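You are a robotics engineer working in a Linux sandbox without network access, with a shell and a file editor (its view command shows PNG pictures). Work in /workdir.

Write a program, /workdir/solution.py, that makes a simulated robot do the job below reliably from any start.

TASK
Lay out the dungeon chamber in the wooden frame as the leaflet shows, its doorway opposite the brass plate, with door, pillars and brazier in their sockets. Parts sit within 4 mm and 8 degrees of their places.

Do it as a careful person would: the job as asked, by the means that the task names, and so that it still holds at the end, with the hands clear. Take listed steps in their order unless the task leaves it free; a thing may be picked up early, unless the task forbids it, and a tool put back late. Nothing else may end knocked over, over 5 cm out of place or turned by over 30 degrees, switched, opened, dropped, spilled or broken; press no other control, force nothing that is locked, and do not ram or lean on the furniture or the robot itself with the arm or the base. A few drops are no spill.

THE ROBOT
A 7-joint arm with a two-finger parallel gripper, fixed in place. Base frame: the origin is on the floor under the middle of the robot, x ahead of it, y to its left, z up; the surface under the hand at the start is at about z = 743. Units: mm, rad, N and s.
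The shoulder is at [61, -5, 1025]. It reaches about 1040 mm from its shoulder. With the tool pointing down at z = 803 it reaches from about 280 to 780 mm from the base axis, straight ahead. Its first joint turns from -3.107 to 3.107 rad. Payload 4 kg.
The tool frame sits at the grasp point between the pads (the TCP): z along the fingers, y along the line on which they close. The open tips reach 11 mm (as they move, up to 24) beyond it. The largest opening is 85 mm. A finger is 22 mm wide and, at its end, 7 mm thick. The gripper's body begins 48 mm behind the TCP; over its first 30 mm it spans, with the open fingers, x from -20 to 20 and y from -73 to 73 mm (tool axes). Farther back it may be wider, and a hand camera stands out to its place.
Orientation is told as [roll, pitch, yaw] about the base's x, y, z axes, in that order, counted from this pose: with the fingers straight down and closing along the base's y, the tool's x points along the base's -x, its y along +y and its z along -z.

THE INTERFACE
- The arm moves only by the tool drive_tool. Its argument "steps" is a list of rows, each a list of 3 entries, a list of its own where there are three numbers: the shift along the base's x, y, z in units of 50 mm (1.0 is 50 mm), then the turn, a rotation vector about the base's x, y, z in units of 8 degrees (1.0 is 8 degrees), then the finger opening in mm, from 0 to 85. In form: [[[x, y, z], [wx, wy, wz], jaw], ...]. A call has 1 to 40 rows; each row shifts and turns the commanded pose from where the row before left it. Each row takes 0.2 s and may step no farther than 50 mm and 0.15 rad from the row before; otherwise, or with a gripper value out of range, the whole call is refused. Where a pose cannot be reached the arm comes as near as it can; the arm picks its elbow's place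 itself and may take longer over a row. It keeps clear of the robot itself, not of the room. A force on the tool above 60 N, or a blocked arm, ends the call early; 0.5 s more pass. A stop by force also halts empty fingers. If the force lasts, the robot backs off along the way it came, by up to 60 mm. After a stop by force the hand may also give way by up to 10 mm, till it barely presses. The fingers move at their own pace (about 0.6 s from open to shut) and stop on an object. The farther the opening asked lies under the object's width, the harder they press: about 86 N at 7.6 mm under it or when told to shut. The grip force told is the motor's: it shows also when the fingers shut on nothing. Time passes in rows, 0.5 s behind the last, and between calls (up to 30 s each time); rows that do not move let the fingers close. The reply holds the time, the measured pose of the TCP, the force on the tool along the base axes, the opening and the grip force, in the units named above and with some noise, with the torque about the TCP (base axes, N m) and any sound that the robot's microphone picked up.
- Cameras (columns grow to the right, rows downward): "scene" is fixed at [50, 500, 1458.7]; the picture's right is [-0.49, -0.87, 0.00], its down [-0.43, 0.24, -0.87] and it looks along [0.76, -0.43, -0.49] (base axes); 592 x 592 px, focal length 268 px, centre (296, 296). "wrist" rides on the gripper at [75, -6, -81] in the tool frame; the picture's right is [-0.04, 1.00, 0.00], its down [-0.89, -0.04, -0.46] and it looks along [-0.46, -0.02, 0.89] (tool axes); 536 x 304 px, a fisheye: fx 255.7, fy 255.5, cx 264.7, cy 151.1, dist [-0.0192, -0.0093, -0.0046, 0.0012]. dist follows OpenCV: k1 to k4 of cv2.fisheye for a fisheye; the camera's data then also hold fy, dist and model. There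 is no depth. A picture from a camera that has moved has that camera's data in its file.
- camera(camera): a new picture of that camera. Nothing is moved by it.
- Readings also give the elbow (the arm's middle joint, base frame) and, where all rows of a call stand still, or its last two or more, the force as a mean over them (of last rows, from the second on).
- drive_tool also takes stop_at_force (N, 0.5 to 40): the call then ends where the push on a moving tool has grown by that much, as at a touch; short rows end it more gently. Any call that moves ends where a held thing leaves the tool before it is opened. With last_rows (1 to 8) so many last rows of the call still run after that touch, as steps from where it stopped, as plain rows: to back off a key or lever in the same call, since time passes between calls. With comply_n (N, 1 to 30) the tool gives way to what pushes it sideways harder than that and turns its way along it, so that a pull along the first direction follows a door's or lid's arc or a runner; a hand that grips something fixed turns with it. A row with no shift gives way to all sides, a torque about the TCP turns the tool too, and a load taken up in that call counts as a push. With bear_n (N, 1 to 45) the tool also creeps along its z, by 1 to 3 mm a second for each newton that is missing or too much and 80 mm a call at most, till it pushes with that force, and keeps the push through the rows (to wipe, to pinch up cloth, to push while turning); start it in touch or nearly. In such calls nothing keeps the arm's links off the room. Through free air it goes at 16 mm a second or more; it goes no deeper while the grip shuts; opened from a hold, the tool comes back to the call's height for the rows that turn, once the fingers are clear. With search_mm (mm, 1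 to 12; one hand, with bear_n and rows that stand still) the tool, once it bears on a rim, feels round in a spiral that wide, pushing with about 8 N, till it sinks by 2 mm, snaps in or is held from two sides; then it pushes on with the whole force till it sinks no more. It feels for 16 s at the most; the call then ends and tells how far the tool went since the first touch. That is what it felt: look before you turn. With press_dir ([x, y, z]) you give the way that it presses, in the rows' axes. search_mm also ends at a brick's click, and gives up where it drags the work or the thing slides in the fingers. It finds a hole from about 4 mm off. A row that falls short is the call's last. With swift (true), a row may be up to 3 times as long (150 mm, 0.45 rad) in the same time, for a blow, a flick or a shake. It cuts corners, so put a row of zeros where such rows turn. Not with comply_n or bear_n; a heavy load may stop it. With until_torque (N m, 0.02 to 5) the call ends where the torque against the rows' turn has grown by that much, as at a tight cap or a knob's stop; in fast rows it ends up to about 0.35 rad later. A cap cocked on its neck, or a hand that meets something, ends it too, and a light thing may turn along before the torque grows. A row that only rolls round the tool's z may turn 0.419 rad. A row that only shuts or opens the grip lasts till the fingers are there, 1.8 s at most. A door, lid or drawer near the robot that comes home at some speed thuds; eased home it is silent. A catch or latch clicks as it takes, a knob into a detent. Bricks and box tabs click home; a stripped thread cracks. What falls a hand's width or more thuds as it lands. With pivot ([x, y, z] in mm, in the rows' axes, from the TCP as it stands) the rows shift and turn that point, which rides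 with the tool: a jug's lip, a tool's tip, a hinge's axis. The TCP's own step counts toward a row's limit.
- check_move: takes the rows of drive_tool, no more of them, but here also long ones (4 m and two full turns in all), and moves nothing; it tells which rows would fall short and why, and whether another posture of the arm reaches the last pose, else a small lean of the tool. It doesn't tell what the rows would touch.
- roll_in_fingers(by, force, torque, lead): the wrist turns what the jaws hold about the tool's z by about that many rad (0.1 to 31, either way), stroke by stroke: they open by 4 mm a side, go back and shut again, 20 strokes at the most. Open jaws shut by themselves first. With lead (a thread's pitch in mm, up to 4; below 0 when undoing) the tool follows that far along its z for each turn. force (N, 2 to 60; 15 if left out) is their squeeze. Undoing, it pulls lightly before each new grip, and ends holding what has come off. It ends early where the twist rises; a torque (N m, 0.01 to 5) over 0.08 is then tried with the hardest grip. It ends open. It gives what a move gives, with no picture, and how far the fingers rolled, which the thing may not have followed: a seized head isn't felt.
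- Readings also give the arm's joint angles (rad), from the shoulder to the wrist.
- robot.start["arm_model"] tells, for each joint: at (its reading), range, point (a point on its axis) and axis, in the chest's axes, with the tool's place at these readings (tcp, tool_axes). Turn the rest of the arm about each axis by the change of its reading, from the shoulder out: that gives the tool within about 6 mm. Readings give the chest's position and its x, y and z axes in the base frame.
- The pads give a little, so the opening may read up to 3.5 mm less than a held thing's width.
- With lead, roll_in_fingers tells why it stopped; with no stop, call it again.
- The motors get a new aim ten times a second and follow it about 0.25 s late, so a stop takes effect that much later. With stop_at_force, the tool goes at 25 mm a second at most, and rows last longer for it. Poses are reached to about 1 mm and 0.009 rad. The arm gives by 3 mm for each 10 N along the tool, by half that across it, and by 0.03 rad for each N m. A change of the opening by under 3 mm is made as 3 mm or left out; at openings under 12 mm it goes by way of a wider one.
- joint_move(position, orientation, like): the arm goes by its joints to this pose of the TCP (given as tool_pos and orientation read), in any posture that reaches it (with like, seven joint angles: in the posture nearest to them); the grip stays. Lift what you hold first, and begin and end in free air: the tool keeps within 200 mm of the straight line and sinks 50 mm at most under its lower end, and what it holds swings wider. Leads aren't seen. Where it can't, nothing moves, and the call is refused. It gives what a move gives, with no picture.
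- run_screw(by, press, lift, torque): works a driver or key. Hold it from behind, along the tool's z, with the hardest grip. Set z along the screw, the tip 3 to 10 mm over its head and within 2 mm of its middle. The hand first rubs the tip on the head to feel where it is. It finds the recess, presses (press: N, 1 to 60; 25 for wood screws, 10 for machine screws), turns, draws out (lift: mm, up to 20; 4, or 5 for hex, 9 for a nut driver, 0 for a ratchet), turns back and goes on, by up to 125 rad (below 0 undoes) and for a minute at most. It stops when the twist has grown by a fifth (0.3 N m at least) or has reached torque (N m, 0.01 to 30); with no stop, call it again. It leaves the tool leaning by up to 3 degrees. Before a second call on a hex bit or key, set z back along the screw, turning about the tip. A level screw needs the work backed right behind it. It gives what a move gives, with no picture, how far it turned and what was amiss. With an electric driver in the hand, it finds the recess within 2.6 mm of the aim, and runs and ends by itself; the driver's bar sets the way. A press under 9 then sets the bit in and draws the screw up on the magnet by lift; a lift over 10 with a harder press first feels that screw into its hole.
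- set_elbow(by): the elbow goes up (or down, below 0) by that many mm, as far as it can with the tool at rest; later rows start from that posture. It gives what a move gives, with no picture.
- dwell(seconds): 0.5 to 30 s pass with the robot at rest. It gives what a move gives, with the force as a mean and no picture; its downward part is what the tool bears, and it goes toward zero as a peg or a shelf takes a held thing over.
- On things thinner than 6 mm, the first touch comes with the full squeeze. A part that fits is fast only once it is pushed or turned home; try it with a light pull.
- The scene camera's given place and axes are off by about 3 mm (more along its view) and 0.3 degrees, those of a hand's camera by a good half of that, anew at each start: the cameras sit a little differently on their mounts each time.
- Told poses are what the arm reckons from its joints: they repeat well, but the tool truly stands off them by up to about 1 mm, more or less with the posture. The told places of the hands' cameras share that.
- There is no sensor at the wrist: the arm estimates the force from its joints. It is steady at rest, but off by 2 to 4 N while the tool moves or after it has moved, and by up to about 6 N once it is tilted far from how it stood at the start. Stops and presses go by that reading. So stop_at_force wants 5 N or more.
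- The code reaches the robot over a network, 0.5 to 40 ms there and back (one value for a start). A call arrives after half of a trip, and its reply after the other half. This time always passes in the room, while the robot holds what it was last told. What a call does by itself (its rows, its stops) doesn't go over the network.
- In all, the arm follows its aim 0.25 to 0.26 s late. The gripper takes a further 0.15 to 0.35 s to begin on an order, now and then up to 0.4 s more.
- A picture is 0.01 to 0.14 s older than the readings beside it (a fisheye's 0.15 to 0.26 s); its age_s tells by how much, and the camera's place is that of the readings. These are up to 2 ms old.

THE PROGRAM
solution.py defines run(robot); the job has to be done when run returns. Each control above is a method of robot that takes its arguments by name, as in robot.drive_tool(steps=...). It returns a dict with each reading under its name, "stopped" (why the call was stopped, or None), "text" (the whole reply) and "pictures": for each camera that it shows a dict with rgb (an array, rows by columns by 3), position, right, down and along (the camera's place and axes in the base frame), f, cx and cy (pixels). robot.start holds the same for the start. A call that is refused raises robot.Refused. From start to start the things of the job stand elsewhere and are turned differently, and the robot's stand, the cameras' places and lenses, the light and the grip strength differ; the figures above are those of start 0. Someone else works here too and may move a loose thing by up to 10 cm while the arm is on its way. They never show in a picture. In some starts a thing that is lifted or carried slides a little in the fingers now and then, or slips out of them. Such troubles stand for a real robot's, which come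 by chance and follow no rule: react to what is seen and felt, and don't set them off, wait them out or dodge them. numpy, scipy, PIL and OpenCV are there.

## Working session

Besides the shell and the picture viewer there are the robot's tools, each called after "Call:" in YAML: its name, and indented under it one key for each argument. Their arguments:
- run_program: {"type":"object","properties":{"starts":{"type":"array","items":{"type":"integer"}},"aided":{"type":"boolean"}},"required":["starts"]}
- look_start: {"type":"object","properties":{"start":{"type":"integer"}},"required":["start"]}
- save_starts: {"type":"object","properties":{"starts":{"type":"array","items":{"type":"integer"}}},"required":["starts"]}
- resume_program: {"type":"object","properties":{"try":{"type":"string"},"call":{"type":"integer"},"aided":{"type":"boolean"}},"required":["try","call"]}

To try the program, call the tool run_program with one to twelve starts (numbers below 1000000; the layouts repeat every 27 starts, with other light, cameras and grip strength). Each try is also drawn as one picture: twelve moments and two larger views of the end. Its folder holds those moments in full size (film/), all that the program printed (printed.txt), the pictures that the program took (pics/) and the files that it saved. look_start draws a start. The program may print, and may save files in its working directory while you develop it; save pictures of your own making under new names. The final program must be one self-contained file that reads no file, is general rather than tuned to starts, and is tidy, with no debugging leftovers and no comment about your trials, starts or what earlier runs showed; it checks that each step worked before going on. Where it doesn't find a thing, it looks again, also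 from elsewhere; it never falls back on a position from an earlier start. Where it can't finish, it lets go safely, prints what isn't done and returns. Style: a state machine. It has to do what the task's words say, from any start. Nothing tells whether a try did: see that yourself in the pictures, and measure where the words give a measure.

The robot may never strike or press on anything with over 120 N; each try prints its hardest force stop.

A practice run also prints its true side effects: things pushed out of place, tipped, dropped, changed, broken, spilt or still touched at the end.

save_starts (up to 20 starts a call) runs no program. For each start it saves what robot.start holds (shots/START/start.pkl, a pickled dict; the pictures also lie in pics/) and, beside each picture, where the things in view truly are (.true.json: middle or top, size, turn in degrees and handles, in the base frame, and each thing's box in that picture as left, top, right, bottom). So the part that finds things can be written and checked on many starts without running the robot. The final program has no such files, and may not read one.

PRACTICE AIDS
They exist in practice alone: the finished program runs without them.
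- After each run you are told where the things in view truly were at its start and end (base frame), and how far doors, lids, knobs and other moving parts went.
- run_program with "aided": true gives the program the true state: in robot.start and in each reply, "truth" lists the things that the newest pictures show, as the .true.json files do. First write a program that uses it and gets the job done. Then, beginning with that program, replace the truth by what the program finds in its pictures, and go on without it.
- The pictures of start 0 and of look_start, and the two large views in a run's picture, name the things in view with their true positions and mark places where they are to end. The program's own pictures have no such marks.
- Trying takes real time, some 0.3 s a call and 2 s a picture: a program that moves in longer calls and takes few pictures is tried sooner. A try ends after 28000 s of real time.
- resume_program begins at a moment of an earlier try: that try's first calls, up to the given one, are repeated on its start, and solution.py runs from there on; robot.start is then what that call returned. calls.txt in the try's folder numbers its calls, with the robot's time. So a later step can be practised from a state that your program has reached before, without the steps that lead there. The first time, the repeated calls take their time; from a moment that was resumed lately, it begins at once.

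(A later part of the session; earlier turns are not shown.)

View /workdir/pics/a.png

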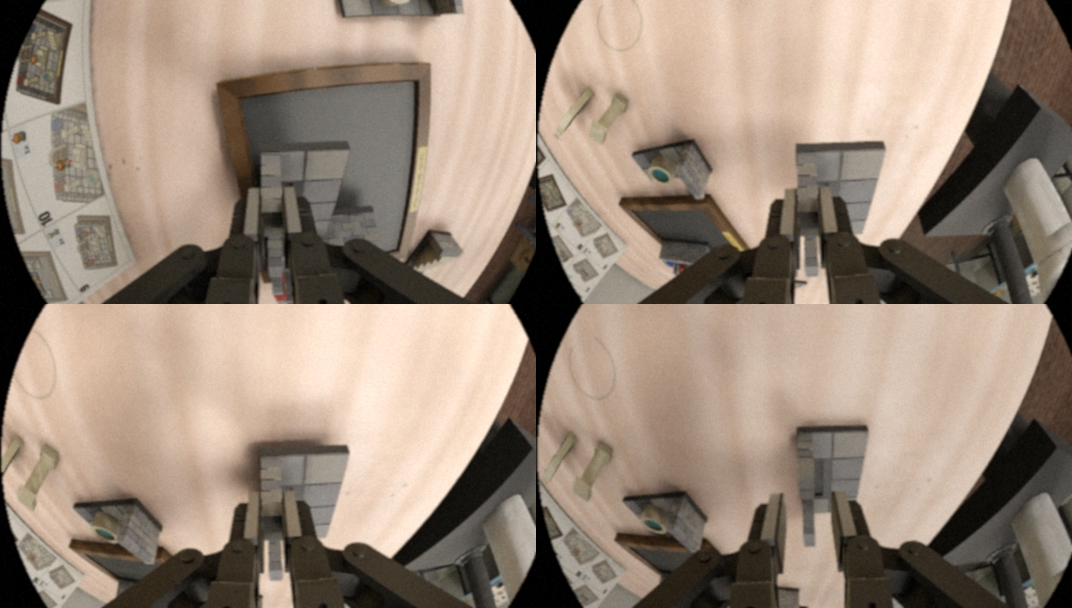

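```bash
cd /workdir && ls && wc -l src/* && cp -r src bak/src_040 && cat src/h_job.py
```

```text
ba.pkl
ba.py
bak
calib0.py
col.pkl
colstat.py
det.py
dev.py
devtail.py
dims.json
dims.py
e1.py
ed.py
endchk.py
extra.py
extra189.py
extra197.py
fing.py
fr.py
held.pkl
jq.py
leaf.py
leaf2.py
mk.sh
mkres.py
mont.py
mot.py
ms.sh
pics
replay.py
runs
shots
solution.py
sp.py
src
start0
stats.py
t1.py
t10.py
t11.py
t12.py
t13.py
t14.py
t15.py
t16.py
t17.py
t18.py
t19.py
t2.py
t20.py
t3.py
t4.py
t5.py
t6.py
t7.py
t8.py
t9.py
t_ins.py
tab.py
tomo.py
tr.sh
ts.sh
util.py
  237 src/a_geometry.py
  126 src/b_shapes.py
  253 src/c_vision.py
  186 src/d_search.py
  153 src/e_arm.py
  149 src/f_grasps.py
  272 src/g_scene.py
  432 src/h_job.py
 1808 total


# ---------------------------------------------------------------- the job

SURVEY = [(560, -280, 0.1), (560, 60, 0.1), (560, 400, 0.1),
          (670, 450, 0.42), (690, 200, 0.42), (690, -80, 0.42), (670, -330, 0.42)]
TRAVEL_HEIGHT, HEADROOM, AIM_HEIGHT = 92.0, 18.0, 18.0
SQUEEZE, FINGER_ROOM = 7.0, 19.0
SUNK_IN_FRAME, SUNK_IN_SOCKET = 4.2, 2.3
CATCH = 0.9
MOST_MISSES, MOST_SWING = 7, 0.25
MOST_TRIES = {"survey": 3, "search": 20, "search_table": 6, "search_frame": 6, "approach": 30, "carry": 30, "aim": 60,
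              "inspect": 15}


def next_try(misses):
    """How far beside the aim a part is most likely to drop in, given the offsets at which it did not."""
    offsets = lattice((-4, -4), (4, 4), 0.4, 0)
    odds = np.exp(-(norm(offsets) / 1.3) ** 2) + 0.03 * np.exp(-(norm(offsets) / 3) ** 2)
    for miss in misses:
        odds[np.abs(offsets - miss)[:, :2].max(1) < CATCH] *= 0.05
    return offsets[((np.abs(offsets[:, None] - offsets).max(2) < CATCH) @ odds).argmax()]


class Job:
    """A state machine: each state is a method that does one thing, checks it, and returns the next state."""

    def __init__(self, robot):
        self.robot = robot
        self.arm = Arm(robot)
        self.scene = Scene(self.arm)
        self.tries, self.misses, self.blocked_spots, self.failed_holds = Counter(), [], [], []
        self.views, self.close_views, self.rough_frame = [], [], None
        self.to_clear = []  # parts that must go to a free spot before the steps go on, the last of them first
        self.mishap = None  # a part that fell or jammed, and so may have shifted what was seated
        self.name = self.grasp = self.seat = self.stopover = self.last_seen = self.previous = None

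    def run(self):
        state = self.straighten
        while state:
            self.tries[self.name, state] += 1
            if self.tries[self.name, state] > MOST_TRIES.get(state.__name__, np.inf):
                state = self.give_up
            try:
                state, self.previous = state(), state
            except self.robot.Refused as refusal:
                print("A move was refused:", refusal)
                state = None if state == self.give_up else self.give_up

    # Helpers of the states.

    @property
    def part(self):
        return self.scene.things[self.name]

    @property
    def frame(self):
        return self.scene.things["frame"]

    def raised(self, pose):
        """The pose, lifted so that the hand and its load pass over everything on the table."""
        level = self.scene.table + TRAVEL_HEIGHT * self.scene.scale
        if self.last_seen:
            level = max(level, highest(self.last_seen) + HEADROOM)
        return pose.shifted(UP * max(0, level - lowest(hand(pose, self.arm.jaw) + self.scene.load(pose))))

    def rise(self):
        goal = self.raised(self.arm.pose)
        return norm(goal.p - self.arm.pose.p) < 3 or self.arm.move(goal, pace=20)

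    def travel(self, goal):
        if not self.rise():
            return False
        way = self.arm.line(self.arm.eased(self.raised(goal)))
        return self.arm.follow([self.raised(self.arm.eased(pose)) for pose in way])

    def look_from(self, poses):
        views = []
        for pose in poses:
            self.travel(pose)
            if self.scene.held and not self.holds():
                break
            views.append(self.scene.look())
        return views

    def look_round(self, point, distance, twist=0.0):
        twists = np.copysign(1, self.arm.joints[6]) * (twist + np.array([2.1, 0, -2.1]))
        headings = self.arm.bearing(Pose(CAMERA_OUTWARD, point)) + twists
        return self.look_from([self.scene.viewpoint(point, heading, distance) for heading in headings])

    def look_everywhere(self, shift):
        self.arm.set_jaw(85)
        poses = []
        for x, y, lean in SURVEY:
            R = hand_axes(np.arctan2(y, x), lean)
            poses.append(Pose(R, [x, y + shift, self.scene.table + 330] - R @ self.scene.camera.p))
        return self.look_from(poses)

    def sees_frame(self, views, reach):
        """Tracks the frame. A faint match will do only where repeated searches have found no better one."""
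        return self.scene.track_frame(views, reach, SEEN if self.tries[self.name, self.search_frame] < 2 else GLIMPSED)

    def holds(self):
        return self.arm.width > self.arm.jaw + 2

    def destination(self):
        return self.stopover or self.scene.seats(self.name)[self.seat]

    def above(self, height, aside=(0, 0, 0)):
        """The hand's pose that holds the part so high over its destination, and so far aside in the frame's axes."""
        return (self.destination() @ self.scene.held.pose.inverse()).shifted(height * UP + self.frame.pose.R @ aside)

    def way_in(self):
        """How far beside its destination the part is lowered. Seated parts of later steps leave no room for that."""
        later = set(list(STEPS)[list(STEPS).index(self.name):])
        return np.zeros(3) if self.stopover or later & set(self.scene.seated) else np.array(STEPS[self.name].way_in)

    def offset(self):
        """Where the held part stands from its destination, in the frame's axes."""
        return (self.arm.pose(self.scene.held.pose.p) - self.destination().p) @ self.frame.pose.R

    def height(self):
        return self.offset()[2]

    def sunk_level(self):
        """The height under which the part is in. It is higher where the rim was felt higher, as after a slide."""
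        level = SUNK_IN_FRAME if STEPS[self.name].host == "frame" else SUNK_IN_SOCKET
        return max([level] + [miss[2] - 1.5 * level for miss in self.misses])

    def planner(self, part):
        """A planner that knows some free spots in easy reach, where the part can be put down for a moment."""
        others = self.scene.others(self.name)
        spots = lattice((440, -280), (700, 400), 20, self.scene.table)
        room = np.min([thing.distance(spots + 5 * UP) for thing in others], 0) - part.radius
        merit = np.minimum(room, 55) - 0.03 * norm(spots - part.pose.p) - 0.2 * (norm(spots[:, :2]) - 640).clip(0)
        chosen = []
        for spot in spots[np.argsort(-merit)]:
            if len(chosen) < 4 and all(norm(spot - other) > 100 for other in chosen + self.blocked_spots):
                chosen.append(spot)
        seats = [] if self.name in self.to_clear else self.scene.seats(self.name)
        return Planner(self.arm, self.scene.table, others, seats, chosen, self.failed_holds)

    def parking(self):
        """A pose on the table for the held part: level, or as nearly so as the hand can lean."""
        part, planned = self.scene.held.at(self.destination()), self.grasp.hold
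        swing = turn_vector((planned @ self.scene.held.pose).R)
        for hold in (planned.turned(-share * swing, planned.p) for share in (1, 0.7, 0.4, 0)):
            if level := self.planner(part).parking(part, self.grasp._replace(hold=hold)):
                return lowered(part.at(level @ hold @ self.scene.held.pose), lowest([part.at(level)])).pose
        return self.stopover

    # States that get to know the table.

    def straighten(self):
        """Brings the arm into the posture that all plans count on, in free air near the base."""
        for x, height in ((480, 260), (420, 330), (360, 420)):
            if self.arm.is_twisted():
                self.travel(Pose(hand_axes(0, 0.1), [x, 0, self.scene.table + height]))
                self.arm.untwist()
        return self.plan if self.name else self.survey

    def survey(self):
        self.views = self.look_everywhere(30 * (self.tries[None, self.survey] - 1))
        return self.find_frame

    def find_frame(self):
        rough = spot_frame(self.views, self.scene.table + FRAME_BOARD, (0.95, 1.03))
        if rough is None:
            return self.survey
        self.close_views = self.look_round(rough.pose.p, 240)
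        score, self.rough_frame, _ = measure_frame(rough, self.close_views + views_of(rough.middle, self.views, 3), 18)
        return self.feel_mat if score >= SEEN else self.survey

    def feel_mat(self):
        frame = self.rough_frame
        touching = Pose(hand_axes(wrap(2 * frame.pose.yaw + np.pi) / 2), frame.pose.p + tip_reach(0) * UP)
        self.travel(touching)
        self.close_views.append(self.scene.look())
        self.arm.set_jaw(0)
        self.arm.descend(self.arm.line(touching.shifted(-35 * UP)), pace=3)
        if not self.arm.stopped:
            return self.survey
        frame.pose.p[2] = self.arm.pose.p[2] - tip_reach(0)
        self.arm.move(self.arm.pose.shifted(10 * UP))
        self.close_views.append(self.scene.look())
        score, frame, mount = measure_frame(frame, self.close_views + views_of(frame.middle, self.views, 3), 0)
        frame = with_plate_in_front(frame, self.close_views, []) if score >= SEEN else None
        if frame is None:
            return self.survey
        self.scene.adopt_frame(frame, mount, self.close_views, self.views)
        return self.find_parts

    def find_parts(self):
        views = self.look_from([Pose(hand_axes(0, 0.75), [700, 0, self.scene.table + 330])])
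        views.append(View(self.robot.start["pictures"]["scene"]))
        if leaflet := find_leaflet(views, self.frame, self.scene.table):
            self.scene.things["leaflet"] = leaflet
        views = self.views + self.close_views[:3]
        for name in sorted(STEPS, key=lambda name: STEPS[name].kind == "pillar"):
            self.scene.find(name, views, TABLE_AREA, GLIMPSED)
        self.scene.tell_tiles_apart(views)
        return self.next_step

    # States that look for what is not where it was.

    def search(self):
        self.rise()
        self.arm.jaw = 85.0
        point = np.r_[self.last_seen.middle[:2], self.scene.table]
        self.views = self.look_round(point, 230, 0.3 * (self.tries[self.name, self.search] % 3 - 1))
        enough = GLIMPSED if self.previous == self.search_table else SEEN
        found = self.scene.find(self.name, self.views, square(point, 150), enough, fallen=True)
        self.scene.track_neighbours(self.name, self.views, point)
        return self.plan if found else self.search_table

    def search_table(self):
        views = self.views + self.look_everywhere(30 * (self.tries[self.name, self.search_table] - 2))
        if not self.scene.find(self.name, views, TABLE_AREA, GLIMPSED, fallen=True):
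            return self.search_table
        self.last_seen = self.part
        return self.search

    def search_frame(self):
        views = self.look_round(self.frame.pose.p, 300 + 20 * self.tries[self.name, self.search_frame])
        if self.scene.held and not self.holds():
            return self.lost
        if not self.sees_frame(views, 135):
            return self.search_frame
        if self.scene.held:
            return self.carry
        return self.search if self.name else self.inspect

    def lost(self):
        part, = self.scene.load(self.arm.pose)
        self.last_seen, self.scene.held, self.mishap = lowered(part, self.scene.table), None, self.name
        self.rise()
        return self.search

    # States that fetch a part.

    def next_step(self):
        self.name = next((name for name in self.to_clear[::-1] + list(STEPS) if name not in self.scene.seated), None)
        self.views, self.failed_holds = [], []
        if self.name is None:
            return self.inspect
        return self.plan if self.name in self.scene.things else self.search_table

    def plan(self):
        if self.name not in self.to_clear:
            if self.scene.accept(self.name):
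                return self.next_step
            if self.name == self.mishap:
                if clearance([self.part], [self.scene.things[name] for name in self.scene.seated]) > 3:
                    return self.inspect
                self.to_clear.append(self.name)
        if self.arm.is_twisted() and self.previous != self.straighten:
            return self.straighten
        planner = self.planner(self.part)
        self.stopover, self.last_seen, self.misses, self.blocked_spots = None, self.part, [], []
        if choice := planner.direct(self.part):
            self.grasp, self.seat = choice
        elif choice := planner.stopover(self.part):
            self.grasp, self.stopover = choice
        else:
            return self.make_room
        return self.approach

    def make_room(self):
        """No grasp fits. If a second look has not helped, a neighbour that bears nothing is cleared away first."""
        staying = [STEPS[name].host for name in self.scene.seated] + self.to_clear + [self.name]
        near = [name for name in STEPS if name in self.scene.things and name not in staying
                and clearance([self.part], [self.scene.things[name]]) < FINGER_ROOM]
        if not near or self.tries[self.name, self.make_room] == 1:
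            self.failed_holds, self.to_clear = [], []
            return self.search
        self.to_clear += [name for name in (self.name, near[-1]) if name not in self.to_clear]
        self.scene.seated = [name for name in self.scene.seated if name not in self.to_clear]
        return self.next_step

    def approach(self):
        planned = self.part
        goal = planned.pose @ self.grasp.hold
        self.rise()
        self.arm.jaw = self.grasp.opening
        if not self.travel(goal.shifted(-40 * goal.R[:, 2])):
            return self.blocked
        if not self.scene.find(self.name, [self.scene.look()], square(planned.middle, 125), GLIMPSED):
            return self.search
        return self.take if apart(planned, self.part.pose) < 5 else self.plan

    def take(self):
        planned = self.part
        goal = planned.pose @ self.grasp.hold
        if not self.arm.descend([goal.shifted(-40 * goal.R[:, 2]), goal]):
            return self.blocked
        if not (self.scene.track(self.name, [self.scene.look()], SLIDES) and apart(planned, self.part.pose) < 4):
            return self.blocked
        off = (self.arm.pose.inverse() @ self.part.pose)(self.grasp.hold.p)
        self.arm.set_jaw(self.grasp.width - SQUEEZE)
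        if not self.holds() or self.arm.width > self.grasp.width + 3:
            self.failed_holds.append(goal)
            return self.let_go
        self.scene.held = self.scene.things.pop(self.name).at(self.grasp.hold.inverse().shifted(off * [1, 0, 1]))
        self.to_clear = [name for name in self.to_clear if name != self.name]
        return self.carry

    def blocked(self):
        """The hand did not get to the part, or did not see it there: it looks again, and will come another way."""
        self.failed_holds.append(self.part.pose @ self.grasp.hold)
        self.arm.back_off()
        return self.search

    def carry(self):
        arrived = self.travel(self.above(0))
        if not self.holds():
            return self.lost
        if not arrived:
            return self.put_aside if self.previous == self.carry else self.carry
        return self.aim

    # States that put it in place.

    def aim(self):
        views = [self.scene.look()]
        if (self.scene.held.pose @ self.grasp.hold).tilt > MOST_SWING:
            return self.put_aside
        if not self.stopover:
            expected = self.destination()
            if not self.sees_frame(views, 15):
                return self.search_frame
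            if STEPS[self.name].host != "frame":
                self.scene.track(STEPS[self.name].host, views, SITS)
            if norm(self.destination().p - expected.p) > 5:
                return self.carry
        if self.height() < AIM_HEIGHT + 8:
            return self.lower
        self.arm.descend([self.above(height, self.way_in()) for height in (self.height(), AIM_HEIGHT)])
        if not self.holds():
            return self.lost
        return self.put_aside if self.arm.stopped else self.aim

    def lower(self):
        aside = self.way_in() + next_try([miss for miss in self.misses if miss[2] > self.sunk_level()])
        if self.arm.descend([self.above(max(self.height() - 7, 8), aside)]):
            self.arm.move(self.above(-20, aside), pace=2, stop_at_force=TOUCH)
        if not self.holds():
            return self.lost
        if not self.arm.stopped or self.height() > 12:
            return self.put_aside
        return self.let_go if self.stopover else self.press

    def press(self):
        touch = self.offset() - self.way_in()
        self.arm.bear(PUSH)
        sunk = self.height() < self.sunk_level()
        self.arm.move(self.arm.pose.shifted((0 if sunk else 14) * UP), pace=6)
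        if not self.holds():
            return self.lost
        if sunk:
            return self.close_up if self.way_in().any() else self.let_go
        self.misses.append(touch)
        return self.lower if len(self.misses) < MOST_MISSES else self.put_aside

    def close_up(self):
        self.arm.follow([self.arm.pose.shifted(2 * UP), self.above(2)], pace=2, stop_at_force=TOUCH)
        self.arm.move(self.arm.pose.shifted(-12 * UP), pace=2, stop_at_force=PUSH)
        return self.let_go if self.holds() else self.lost

    def put_aside(self):
        """The part does not go down as expected: it is set on the table, to be seen and taken anew."""
        if self.blocked_spots and self.arm.stopped:  # it touches down early on every spot, so it hangs low
            return self.let_go
        self.rise()
        if not self.holds():
            return self.lost
        if self.stopover:
            self.blocked_spots.append(self.stopover.p)
        self.stopover, self.misses, self.mishap = self.parking(), [], self.name
        self.grasp = self.grasp._replace(hold=self.scene.held.pose.inverse())
        return self.carry

    def let_go(self):
        if self.scene.held:
            there = self.destination().shifted(self.frame.pose.R @ (self.offset() * [1, 1, 0]))
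            self.scene.things[self.name], self.scene.held = self.scene.held.at(there), None
        self.last_seen = self.part
        self.arm.set_jaw(self.grasp.opening)
        self.arm.back_off()
        return self.check

    def check(self):
        views = [self.scene.look()]
        if not (self.stopover or self.sees_frame(views, 15)):
            return self.search_frame
        if not self.scene.track(self.name, views, SLIDES if self.stopover else ROCKS):
            return self.search
        return self.next_step if self.stopover or self.scene.accept(self.name) else self.search

    def inspect(self):
        """Looks over all that is seated: after a mishap, and at the end."""
        self.rise()
        self.arm.jaw = 85.0
        views = self.look_round(self.frame.pose.p, 250)
        if not self.sees_frame(views, 135):
            return self.search_frame
        for name in STEPS:
            if name in self.scene.seated and not self.scene.still_seated(name, views):
                self.name = name
                self.last_seen = self.part
                return self.search
        self.mishap = None
        return self.next_step if self.name else self.finish

    # Last states.

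    def finish(self):
        self.travel(self.arm.pose.shifted(80 * UP))
        print("The chamber is laid out.")

    def give_up(self):
        missing = [name for name in STEPS if name not in self.scene.seated]
        print("Not done:", ", ".join(missing) or "the last check of the chamber")
        if self.scene.held and self.holds():
            self.stopover = self.parking()
            self.travel(self.above(0))
            self.arm.move(self.above(-20), stop_at_force=TOUCH)
            self.let_go()
        self.travel(self.arm.pose.shifted(80 * UP))


def run(robot):
    Job(robot).run()
```

```bash
cd /workdir && cat src/g_scene.py
```

```text
# ---------------------------------------------------------------- the leaflet's steps

# seat: the part's place in its host's axes. Tiles go close to the rim, which leaves room for the next ones.
# way_in: how far beside its seat the part is lowered.
Step = namedtuple("Step", "kind host seat way_in")
STEPS = {
    "red banner tile": Step("red", "frame", (-75.8, 25.8, 0), (2.5, -2.5, 0)),
    "blue banner tile": Step("blue", "frame", (75.8, 25.8, 0), (-2.5, -2.5, 0)),
    "doorway tile": Step("doorway", "frame", (0, 50.8, 0), (0, -2.5, 0)),
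    "dais tile": Step("dais", "frame", (0, 1.1, 0), (0, -2.5, 0)),
    "well tile": Step("well", "frame", (-50.8, -49.9, 0), (2.5, 0, 0)),
    "stair tile": Step("stair", "frame", (49.9, -49.9, 0), (0, 0, 0)),
    "door": Step("door", "doorway tile", (0, 14, SOCKET_FLOOR), (0, 0, 0)),
    "left pillar": Step("pillar", "red banner tile", (12.5, -12.5, SOCKET_FLOOR), (0, 0, 0)),
    "right pillar": Step("pillar", "blue banner tile", (-12.5, -12.5, SOCKET_FLOOR), (0, 0, 0)),
    "brazier": Step("brazier", "dais tile", (0, 0, DAIS_SOCKET_FLOOR), (0, 0, 0))}


# ---------------------------------------------------------------- what is known of the table

TABLE_GUESS = 743.0
TABLE_AREA = np.array([330, -520]), np.array([900, 640])

# Levels of agreement.
GLIMPSED, SEEN, WELL_SEEN = 0.32, 0.45, 0.6

# How freely a thing may shift and turn in a fit.
SLIDES = [10, 10, 0.5, 0.003, 0.003, 0.3]
SITS = [1.5, 1.5, 0.2, 0.002, 0.002, 0.02]
ROCKS = [6, 6, 2, 0.15, 0.15, 0.02]
TUMBLES = [6, 6, 2, 0.15, 0.15, 0.2]
IN_FINGERS = [2, 0.3, 0.6, 0.01, 0.08, 0.008]
ROLLS_IN_FINGERS = [2, 0.3, 0.6, 0.01, 0.08, 0.06]
HANGS_IN_FINGERS = [4, 0.3, 4, 0.01, 0.08, 0.008]


def corner_shift(thing, pose):
    return norm(thing.at(pose).to_room(thing.shape.corners) - thing.to_room(thing.shape.corners)).max()


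def likest(thing, pose):
    """Of the poses that look the same as the given one, that nearest to the thing's own."""
    return min(look_alikes(thing.kind, pose), key=lambda alike: corner_shift(thing, alike))


def apart(thing, pose):
    """How far (mm) the thing's corners would have to move for it to look as in that pose."""
    return corner_shift(thing, likest(thing, pose))


def swings(part, tool):
    """How a part that is held off its middle may hang once it has swung down about the pads."""
    pads, axis = tool([0, 0, 14]), tool.R[:, 1]
    lever = part.middle - pads
    plumb = np.arctan2(np.cross(lever, -UP) @ axis, -lever[2])
    angles = np.arange(0.3, abs(plumb) + 0.2, 0.1) if abs(np.cross(lever, UP) @ axis) > 15 else []
    return [part.at(part.pose.turned(np.sign(plumb) * rad * axis, pads).shifted(-mm * UP))
            for rad in angles for mm in (0, 5, 10, 15)]


def refit_in_hand(part, view, tool):
    """The agreement and the fit of a held part, after trying each way in which it may have slid in the fingers."""
    hanging_score, hanging = best_fit(swings(part, tool), [view], [], HANGS_IN_FINGERS, tool)
    freedom = IN_FINGERS
    slides = [(lambda pose, mm: pose.shifted(-mm * UP), (3, 6, 9, 12, 16)),
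              (lambda pose, rad: pose.turned(rad * tool.R[:, 1], tool.p), (0.1, -0.1, 0.2, -0.2))]
    if part.kind not in ("brazier", "pillar"):
        slides.append((lambda pose, mm: pose.shifted(mm * tool.R[:, 0]), (4, -4)))
    if part.kind in ("brazier", "well"):
        freedom = ROLLS_IN_FINGERS
        slides.append((lambda pose, rad: pose.turned(rad * pose.R[:, 2], tool.p), (0.12, -0.12, 0.3, -0.3, 0.6, -0.6)))
    for _ in range(2):
        before = part
        for slide, amounts in slides:
            guesses = [part.at(slide(part.pose, amount)) for amount in (0,) + amounts]
            score, part = best_fit(guesses, [view], [], freedom, tool)
        if apart(before, part.pose) < 2:
            break
    return (hanging_score, hanging) if score < WELL_SEEN and hanging_score > max(SEEN, score + 0.1) else (score, part)


class Scene:
    """The things as they were last seen, by name. What is lost or in the hand has no entry."""

    def __init__(self, arm):
        self.arm = arm
        self.camera = arm.pose.inverse() @ View(arm.robot.start["pictures"]["wrist"]).told
        self.mount, self.cast = Pose(), None
        self.table, self.scale = TABLE_GUESS, 1.0
        self.things, self.seated = {}, []
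        self.held = None

    def model(self, name):
        kind = STEPS[name].kind
        return Thing(kind, SHAPES[kind], Pose(), self.scale)

    def others(self, *names):
        return [thing for name, thing in self.things.items() if name not in names]

    def load(self, pose):
        """What the hand holds, as it would stand with the hand at this pose."""
        return [self.held.at(pose @ self.held.pose)] if self.held else []

    def shows_held(self):
        """Whether the camera sees enough of the held part to fit it. A door's edge or a pillar's end is too little."""
        end_on = abs(unit(self.camera.p) @ self.held.pose.R[:, 2]) > 0.9
        return not (self.held.kind == "door" or self.held.kind == "pillar" and end_on)

    def look(self):
        """Takes a picture, and sees in it how a held part sits in the fingers."""
        pose = self.arm.pose
        picture = self.arm.robot.camera(camera="wrist")["pictures"]["wrist"]
        view = View(picture, self.mount, hand(pose, self.arm.width)[:1])
        if self.cast is not None:
            view.cast = self.cast
        if self.held and self.shows_held():
            score, part = refit_in_hand(self.load(pose)[0], view, pose)
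            if score >= SEEN:
                self.held = part.at(pose.inverse() @ part.pose)
        view.block(self.load(pose))
        return view

    def viewpoint(self, point, heading, distance):
        """The hand's pose from which the camera sees the point clear of the fingers."""
        R = hand_axes(heading)
        return Pose(R, point - R @ self.camera([0, -0.12 * distance, distance]))

    def adopt_frame(self, frame, mount, close_views, other_views):
        """Takes the table's height, the kit's size, the camera's seat and its white balance from the frame."""
        self.things["frame"], self.mount, self.scale = frame, mount, frame.scale
        self.table = frame.pose.p[2] - FRAME_BOARD * frame.scale
        mat = frame.to_room(lattice((-60, -40), (60, 40), 20, 0))
        colours = [view.colours(view.project(mat))[in_sight(view, mat, [])] for view in close_views]
        grey = np.log(np.median(np.vstack(colours), 0) + 8)
        self.cast = grey - grey.mean()
        for view in close_views + other_views:
            view.seat(mount)
            view.cast = self.cast

    def seats(self, name):
        """The poses in which the part counts as in place."""
        step = STEPS[name]
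        host = self.things[step.host]
        return look_alikes(step.kind, Pose(turn_z(host.pose.yaw), host.to_room(step.seat)))

    def accept(self, name):
        """Counts the part as seated if it was last seen in its place; tells whether it was."""
        part, seat = self.things[name], self.seats(name)[0]
        level = part.at(Pose(turn_z(part.pose.yaw), seat.p))
        level.pose.p[:2] += (part.middle - level.middle)[:2]
        if part.pose.tilt * part.radius > 3.5 or abs(part.pose.p[2] - seat.p[2]) > 2.6 or apart(level, seat) > 2.8:
            return False
        self.things[name] = level
        self.seated.append(name)
        return True

    def put(self, name, thing):
        """Notes a thing's new place, and that of whatever sits in it."""
        for guest in self.seated:
            if STEPS[guest].host == name:
                motion = thing.pose @ self.things[name].pose.inverse()
                self.put(guest, self.things[guest].at(motion @ self.things[guest].pose))
        self.things[name] = thing

    def track(self, name, views, freedom):
        """Refits a thing near where it was; tells whether the pictures show it there."""
        score, thing = best_fit([self.things[name]], views, self.others(name), freedom)
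        if score >= GLIMPSED:
            self.put(name, thing)
        return score >= GLIMPSED

    def still_seated(self, name, views):
        """Whether a seated part is seen in its place. Pushed along its edges it would half match, so that is tried."""
        self.seated.remove(name)
        part, others = self.things[name], self.others(name)
        score, seen = best_fit([part], views, others, ROCKS)
        if score < WELL_SEEN:
            turns = yaws(part.pose.yaw - 0.3, part.pose.yaw + 0.35, 13)
            middles = lattice(*square(part.middle, 20), 20, part.middle[2])
            guesses = likeliest(Search(views, [], 1.5).candidates(part, middles, turns, 2), 3)
            score, seen = best_fit([part] + guesses, views, others, ROCKS)
        if score >= GLIMPSED:
            self.put(name, seen)
        return score >= GLIMPSED and self.accept(name)

    def track_frame(self, views, reach, enough):
        """Refits the frame together with all that sits in it, if need be searching so far round it."""
        frame, loose = self.things["frame"], self.others("frame", *self.seated)
        members = [self.things[name] for name in ["frame"] + self.seated]
        shape = Assembly([(m.shape, Pose(frame.pose.R.T @ m.pose.R, frame.to_own(m.pose.p))) for m in members])
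        level = Pose(turn_z(frame.pose.yaw), np.r_[frame.pose.p[:2], self.table + FRAME_BOARD * self.scale])
        expected = Thing("chamber", shape, level, self.scale)
        score, chamber = best_fit([expected], views, loose, SLIDES)
        if score < WELL_SEEN:
            middles = lattice(*square(expected.middle, reach), 30, expected.middle[2])
            turns = yaws(level.yaw - 0.8, level.yaw + 0.8, 40)
            guesses = likeliest(Search(views, loose, 1.5).candidates(expected, middles, turns, 3), 4)
            score, chamber = best_fit([chamber] + guesses, views, loose, SLIDES)
        if score >= enough:
            self.put("frame", frame.at(chamber.pose))
        return score >= enough

    def track_neighbours(self, name, views, point):
        """Looks for the other loose parts round a point: they may have been pushed or knocked over."""
        for other in [other for other in STEPS if other in self.things and other not in self.seated + [name]]:
            middle = self.things[other].middle
            if norm(middle - point) < 160 and views_of(middle, views, 1) and not self.track(other, views, SLIDES):
                self.find(other, views, square(middle, 125), SEEN, fallen=True)

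    def find(self, name, views, area, enough, fallen=False):
        """Searches an area for a loose part, first where it was last seen; tells whether it was found."""
        last = [self.things.pop(name)] if name in self.things else []
        others, freedom = self.others(), TUMBLES if fallen else SLIDES
        their_edges = {view: [EdgeMatch(view, thing, self.others(key), 3) for key, thing in self.things.items()]
                       for view in views if fallen}
        best = best_fit(last, views, others, freedom, None, their_edges)
        to_beat = best[0] + 0.02
        for guesses in self._guesses(self.model(name), views, area, fallen):
            for guess in guesses:
                score, part = best_fit([guess], views, others, freedom, None, their_edges)
                if score > to_beat and self._rests(part, 3):
                    best, to_beat = (score, part), score
            if best[0] >= WELL_SEEN:
                break
        if best[0] >= enough:
            self.things[name] = best[1].at(likest(last[0], best[1].pose)) if last else best[1]
        return best[0] >= enough

    def tell_tiles_apart(self, views):
        """The slabs are all alike, so one tile can pass for another: shares out their places as suits them best."""
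        names = [name for name, step in STEPS.items() if step.host == "frame" and name not in self.seated]
        places = [self.things.pop(name) for name in names if name in self.things]
        scores, fits = np.zeros((len(names), len(places))), {}
        for (i, name), (j, place) in itertools.product(enumerate(names), enumerate(places)):
            guesses = [self.model(name).at(place.pose @ Pose(R)) for R in yaws(0, 2 * np.pi, 4)]
            scores[i, j], fits[i, j] = best_fit(guesses, views, self.others() + places[:j] + places[j + 1:], SLIDES)
        for i, j in zip(*linear_sum_assignment(scores, maximize=True)):
            self.things[names[i]] = fits[i, j]

    def _rests(self, part, doubt):
        """Whether the part rests on something without being sunk in it."""
        return abs(min(lowest([part]) - self.table, clearance([part], self.others()))) < doubt

    def _guesses(self, part, views, area, fallen):
        """Batches of likely poses: on the table, lying in the frame, and propped up on something."""
        def scan(search, rests, floors, area):
            for rest in rests:
                middle = part.at(Pose(rest.R, rest.p * part.scale)).middle[2]
                symmetry = 1 if rest.tilt else SYMMETRY[part.kind]
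                turns = yaws(0, 2 * np.pi / symmetry, 48 // symmetry, rest.R)
                middles = [m for z in floors for m in sorted(lattice(*area, 25, z + middle), key=search.busy)[-130:]]
                guesses = likeliest(search.candidates(part, middles, turns, 2.5), 30)
                for guess in itertools.islice((guess for guess in guesses if self._rests(guess, 6)), 6):
                    yield guess
                    if part.kind == "pillar" and rest.tilt > 1:  # its two ends look much alike
                        yield guess.at(guess.pose.turned(np.pi * guess.pose.R[:, 0], guess.middle))
                    elif rest.tilt > 2:  # and so do those of a tile's underside
                        yield guess.at(guess.pose @ Pose(turn_z(np.pi)))

        rests = resting_poses(part.kind)
        yield scan(Search(views, self.others()), rests if fallen else rests[:1], [self.table], area)
        if fallen:
            search = Search(views, self.others("frame", *self.seated), 1.5)
            frame = self.things["frame"]
            corners = frame.to_room(frame.shape.corners)[:, :2]
            area = np.maximum(area[0], corners.min(0) - 20), np.minimum(area[1], corners.max(0) + 20)
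            yield scan(search, rests, frame.pose.p[2] + np.array([0, PAVING, 25]), area)
            tips = [turn(0.3 * turn_z(k * np.pi / 2) @ X) for k in range(4)]
            propped = [Pose(tip @ rest.R, rest.p) for rest in rests[:2] for tip in tips]
            yield scan(search, propped, frame.pose.p[2] + np.array([4, 16, 28]), area)
```

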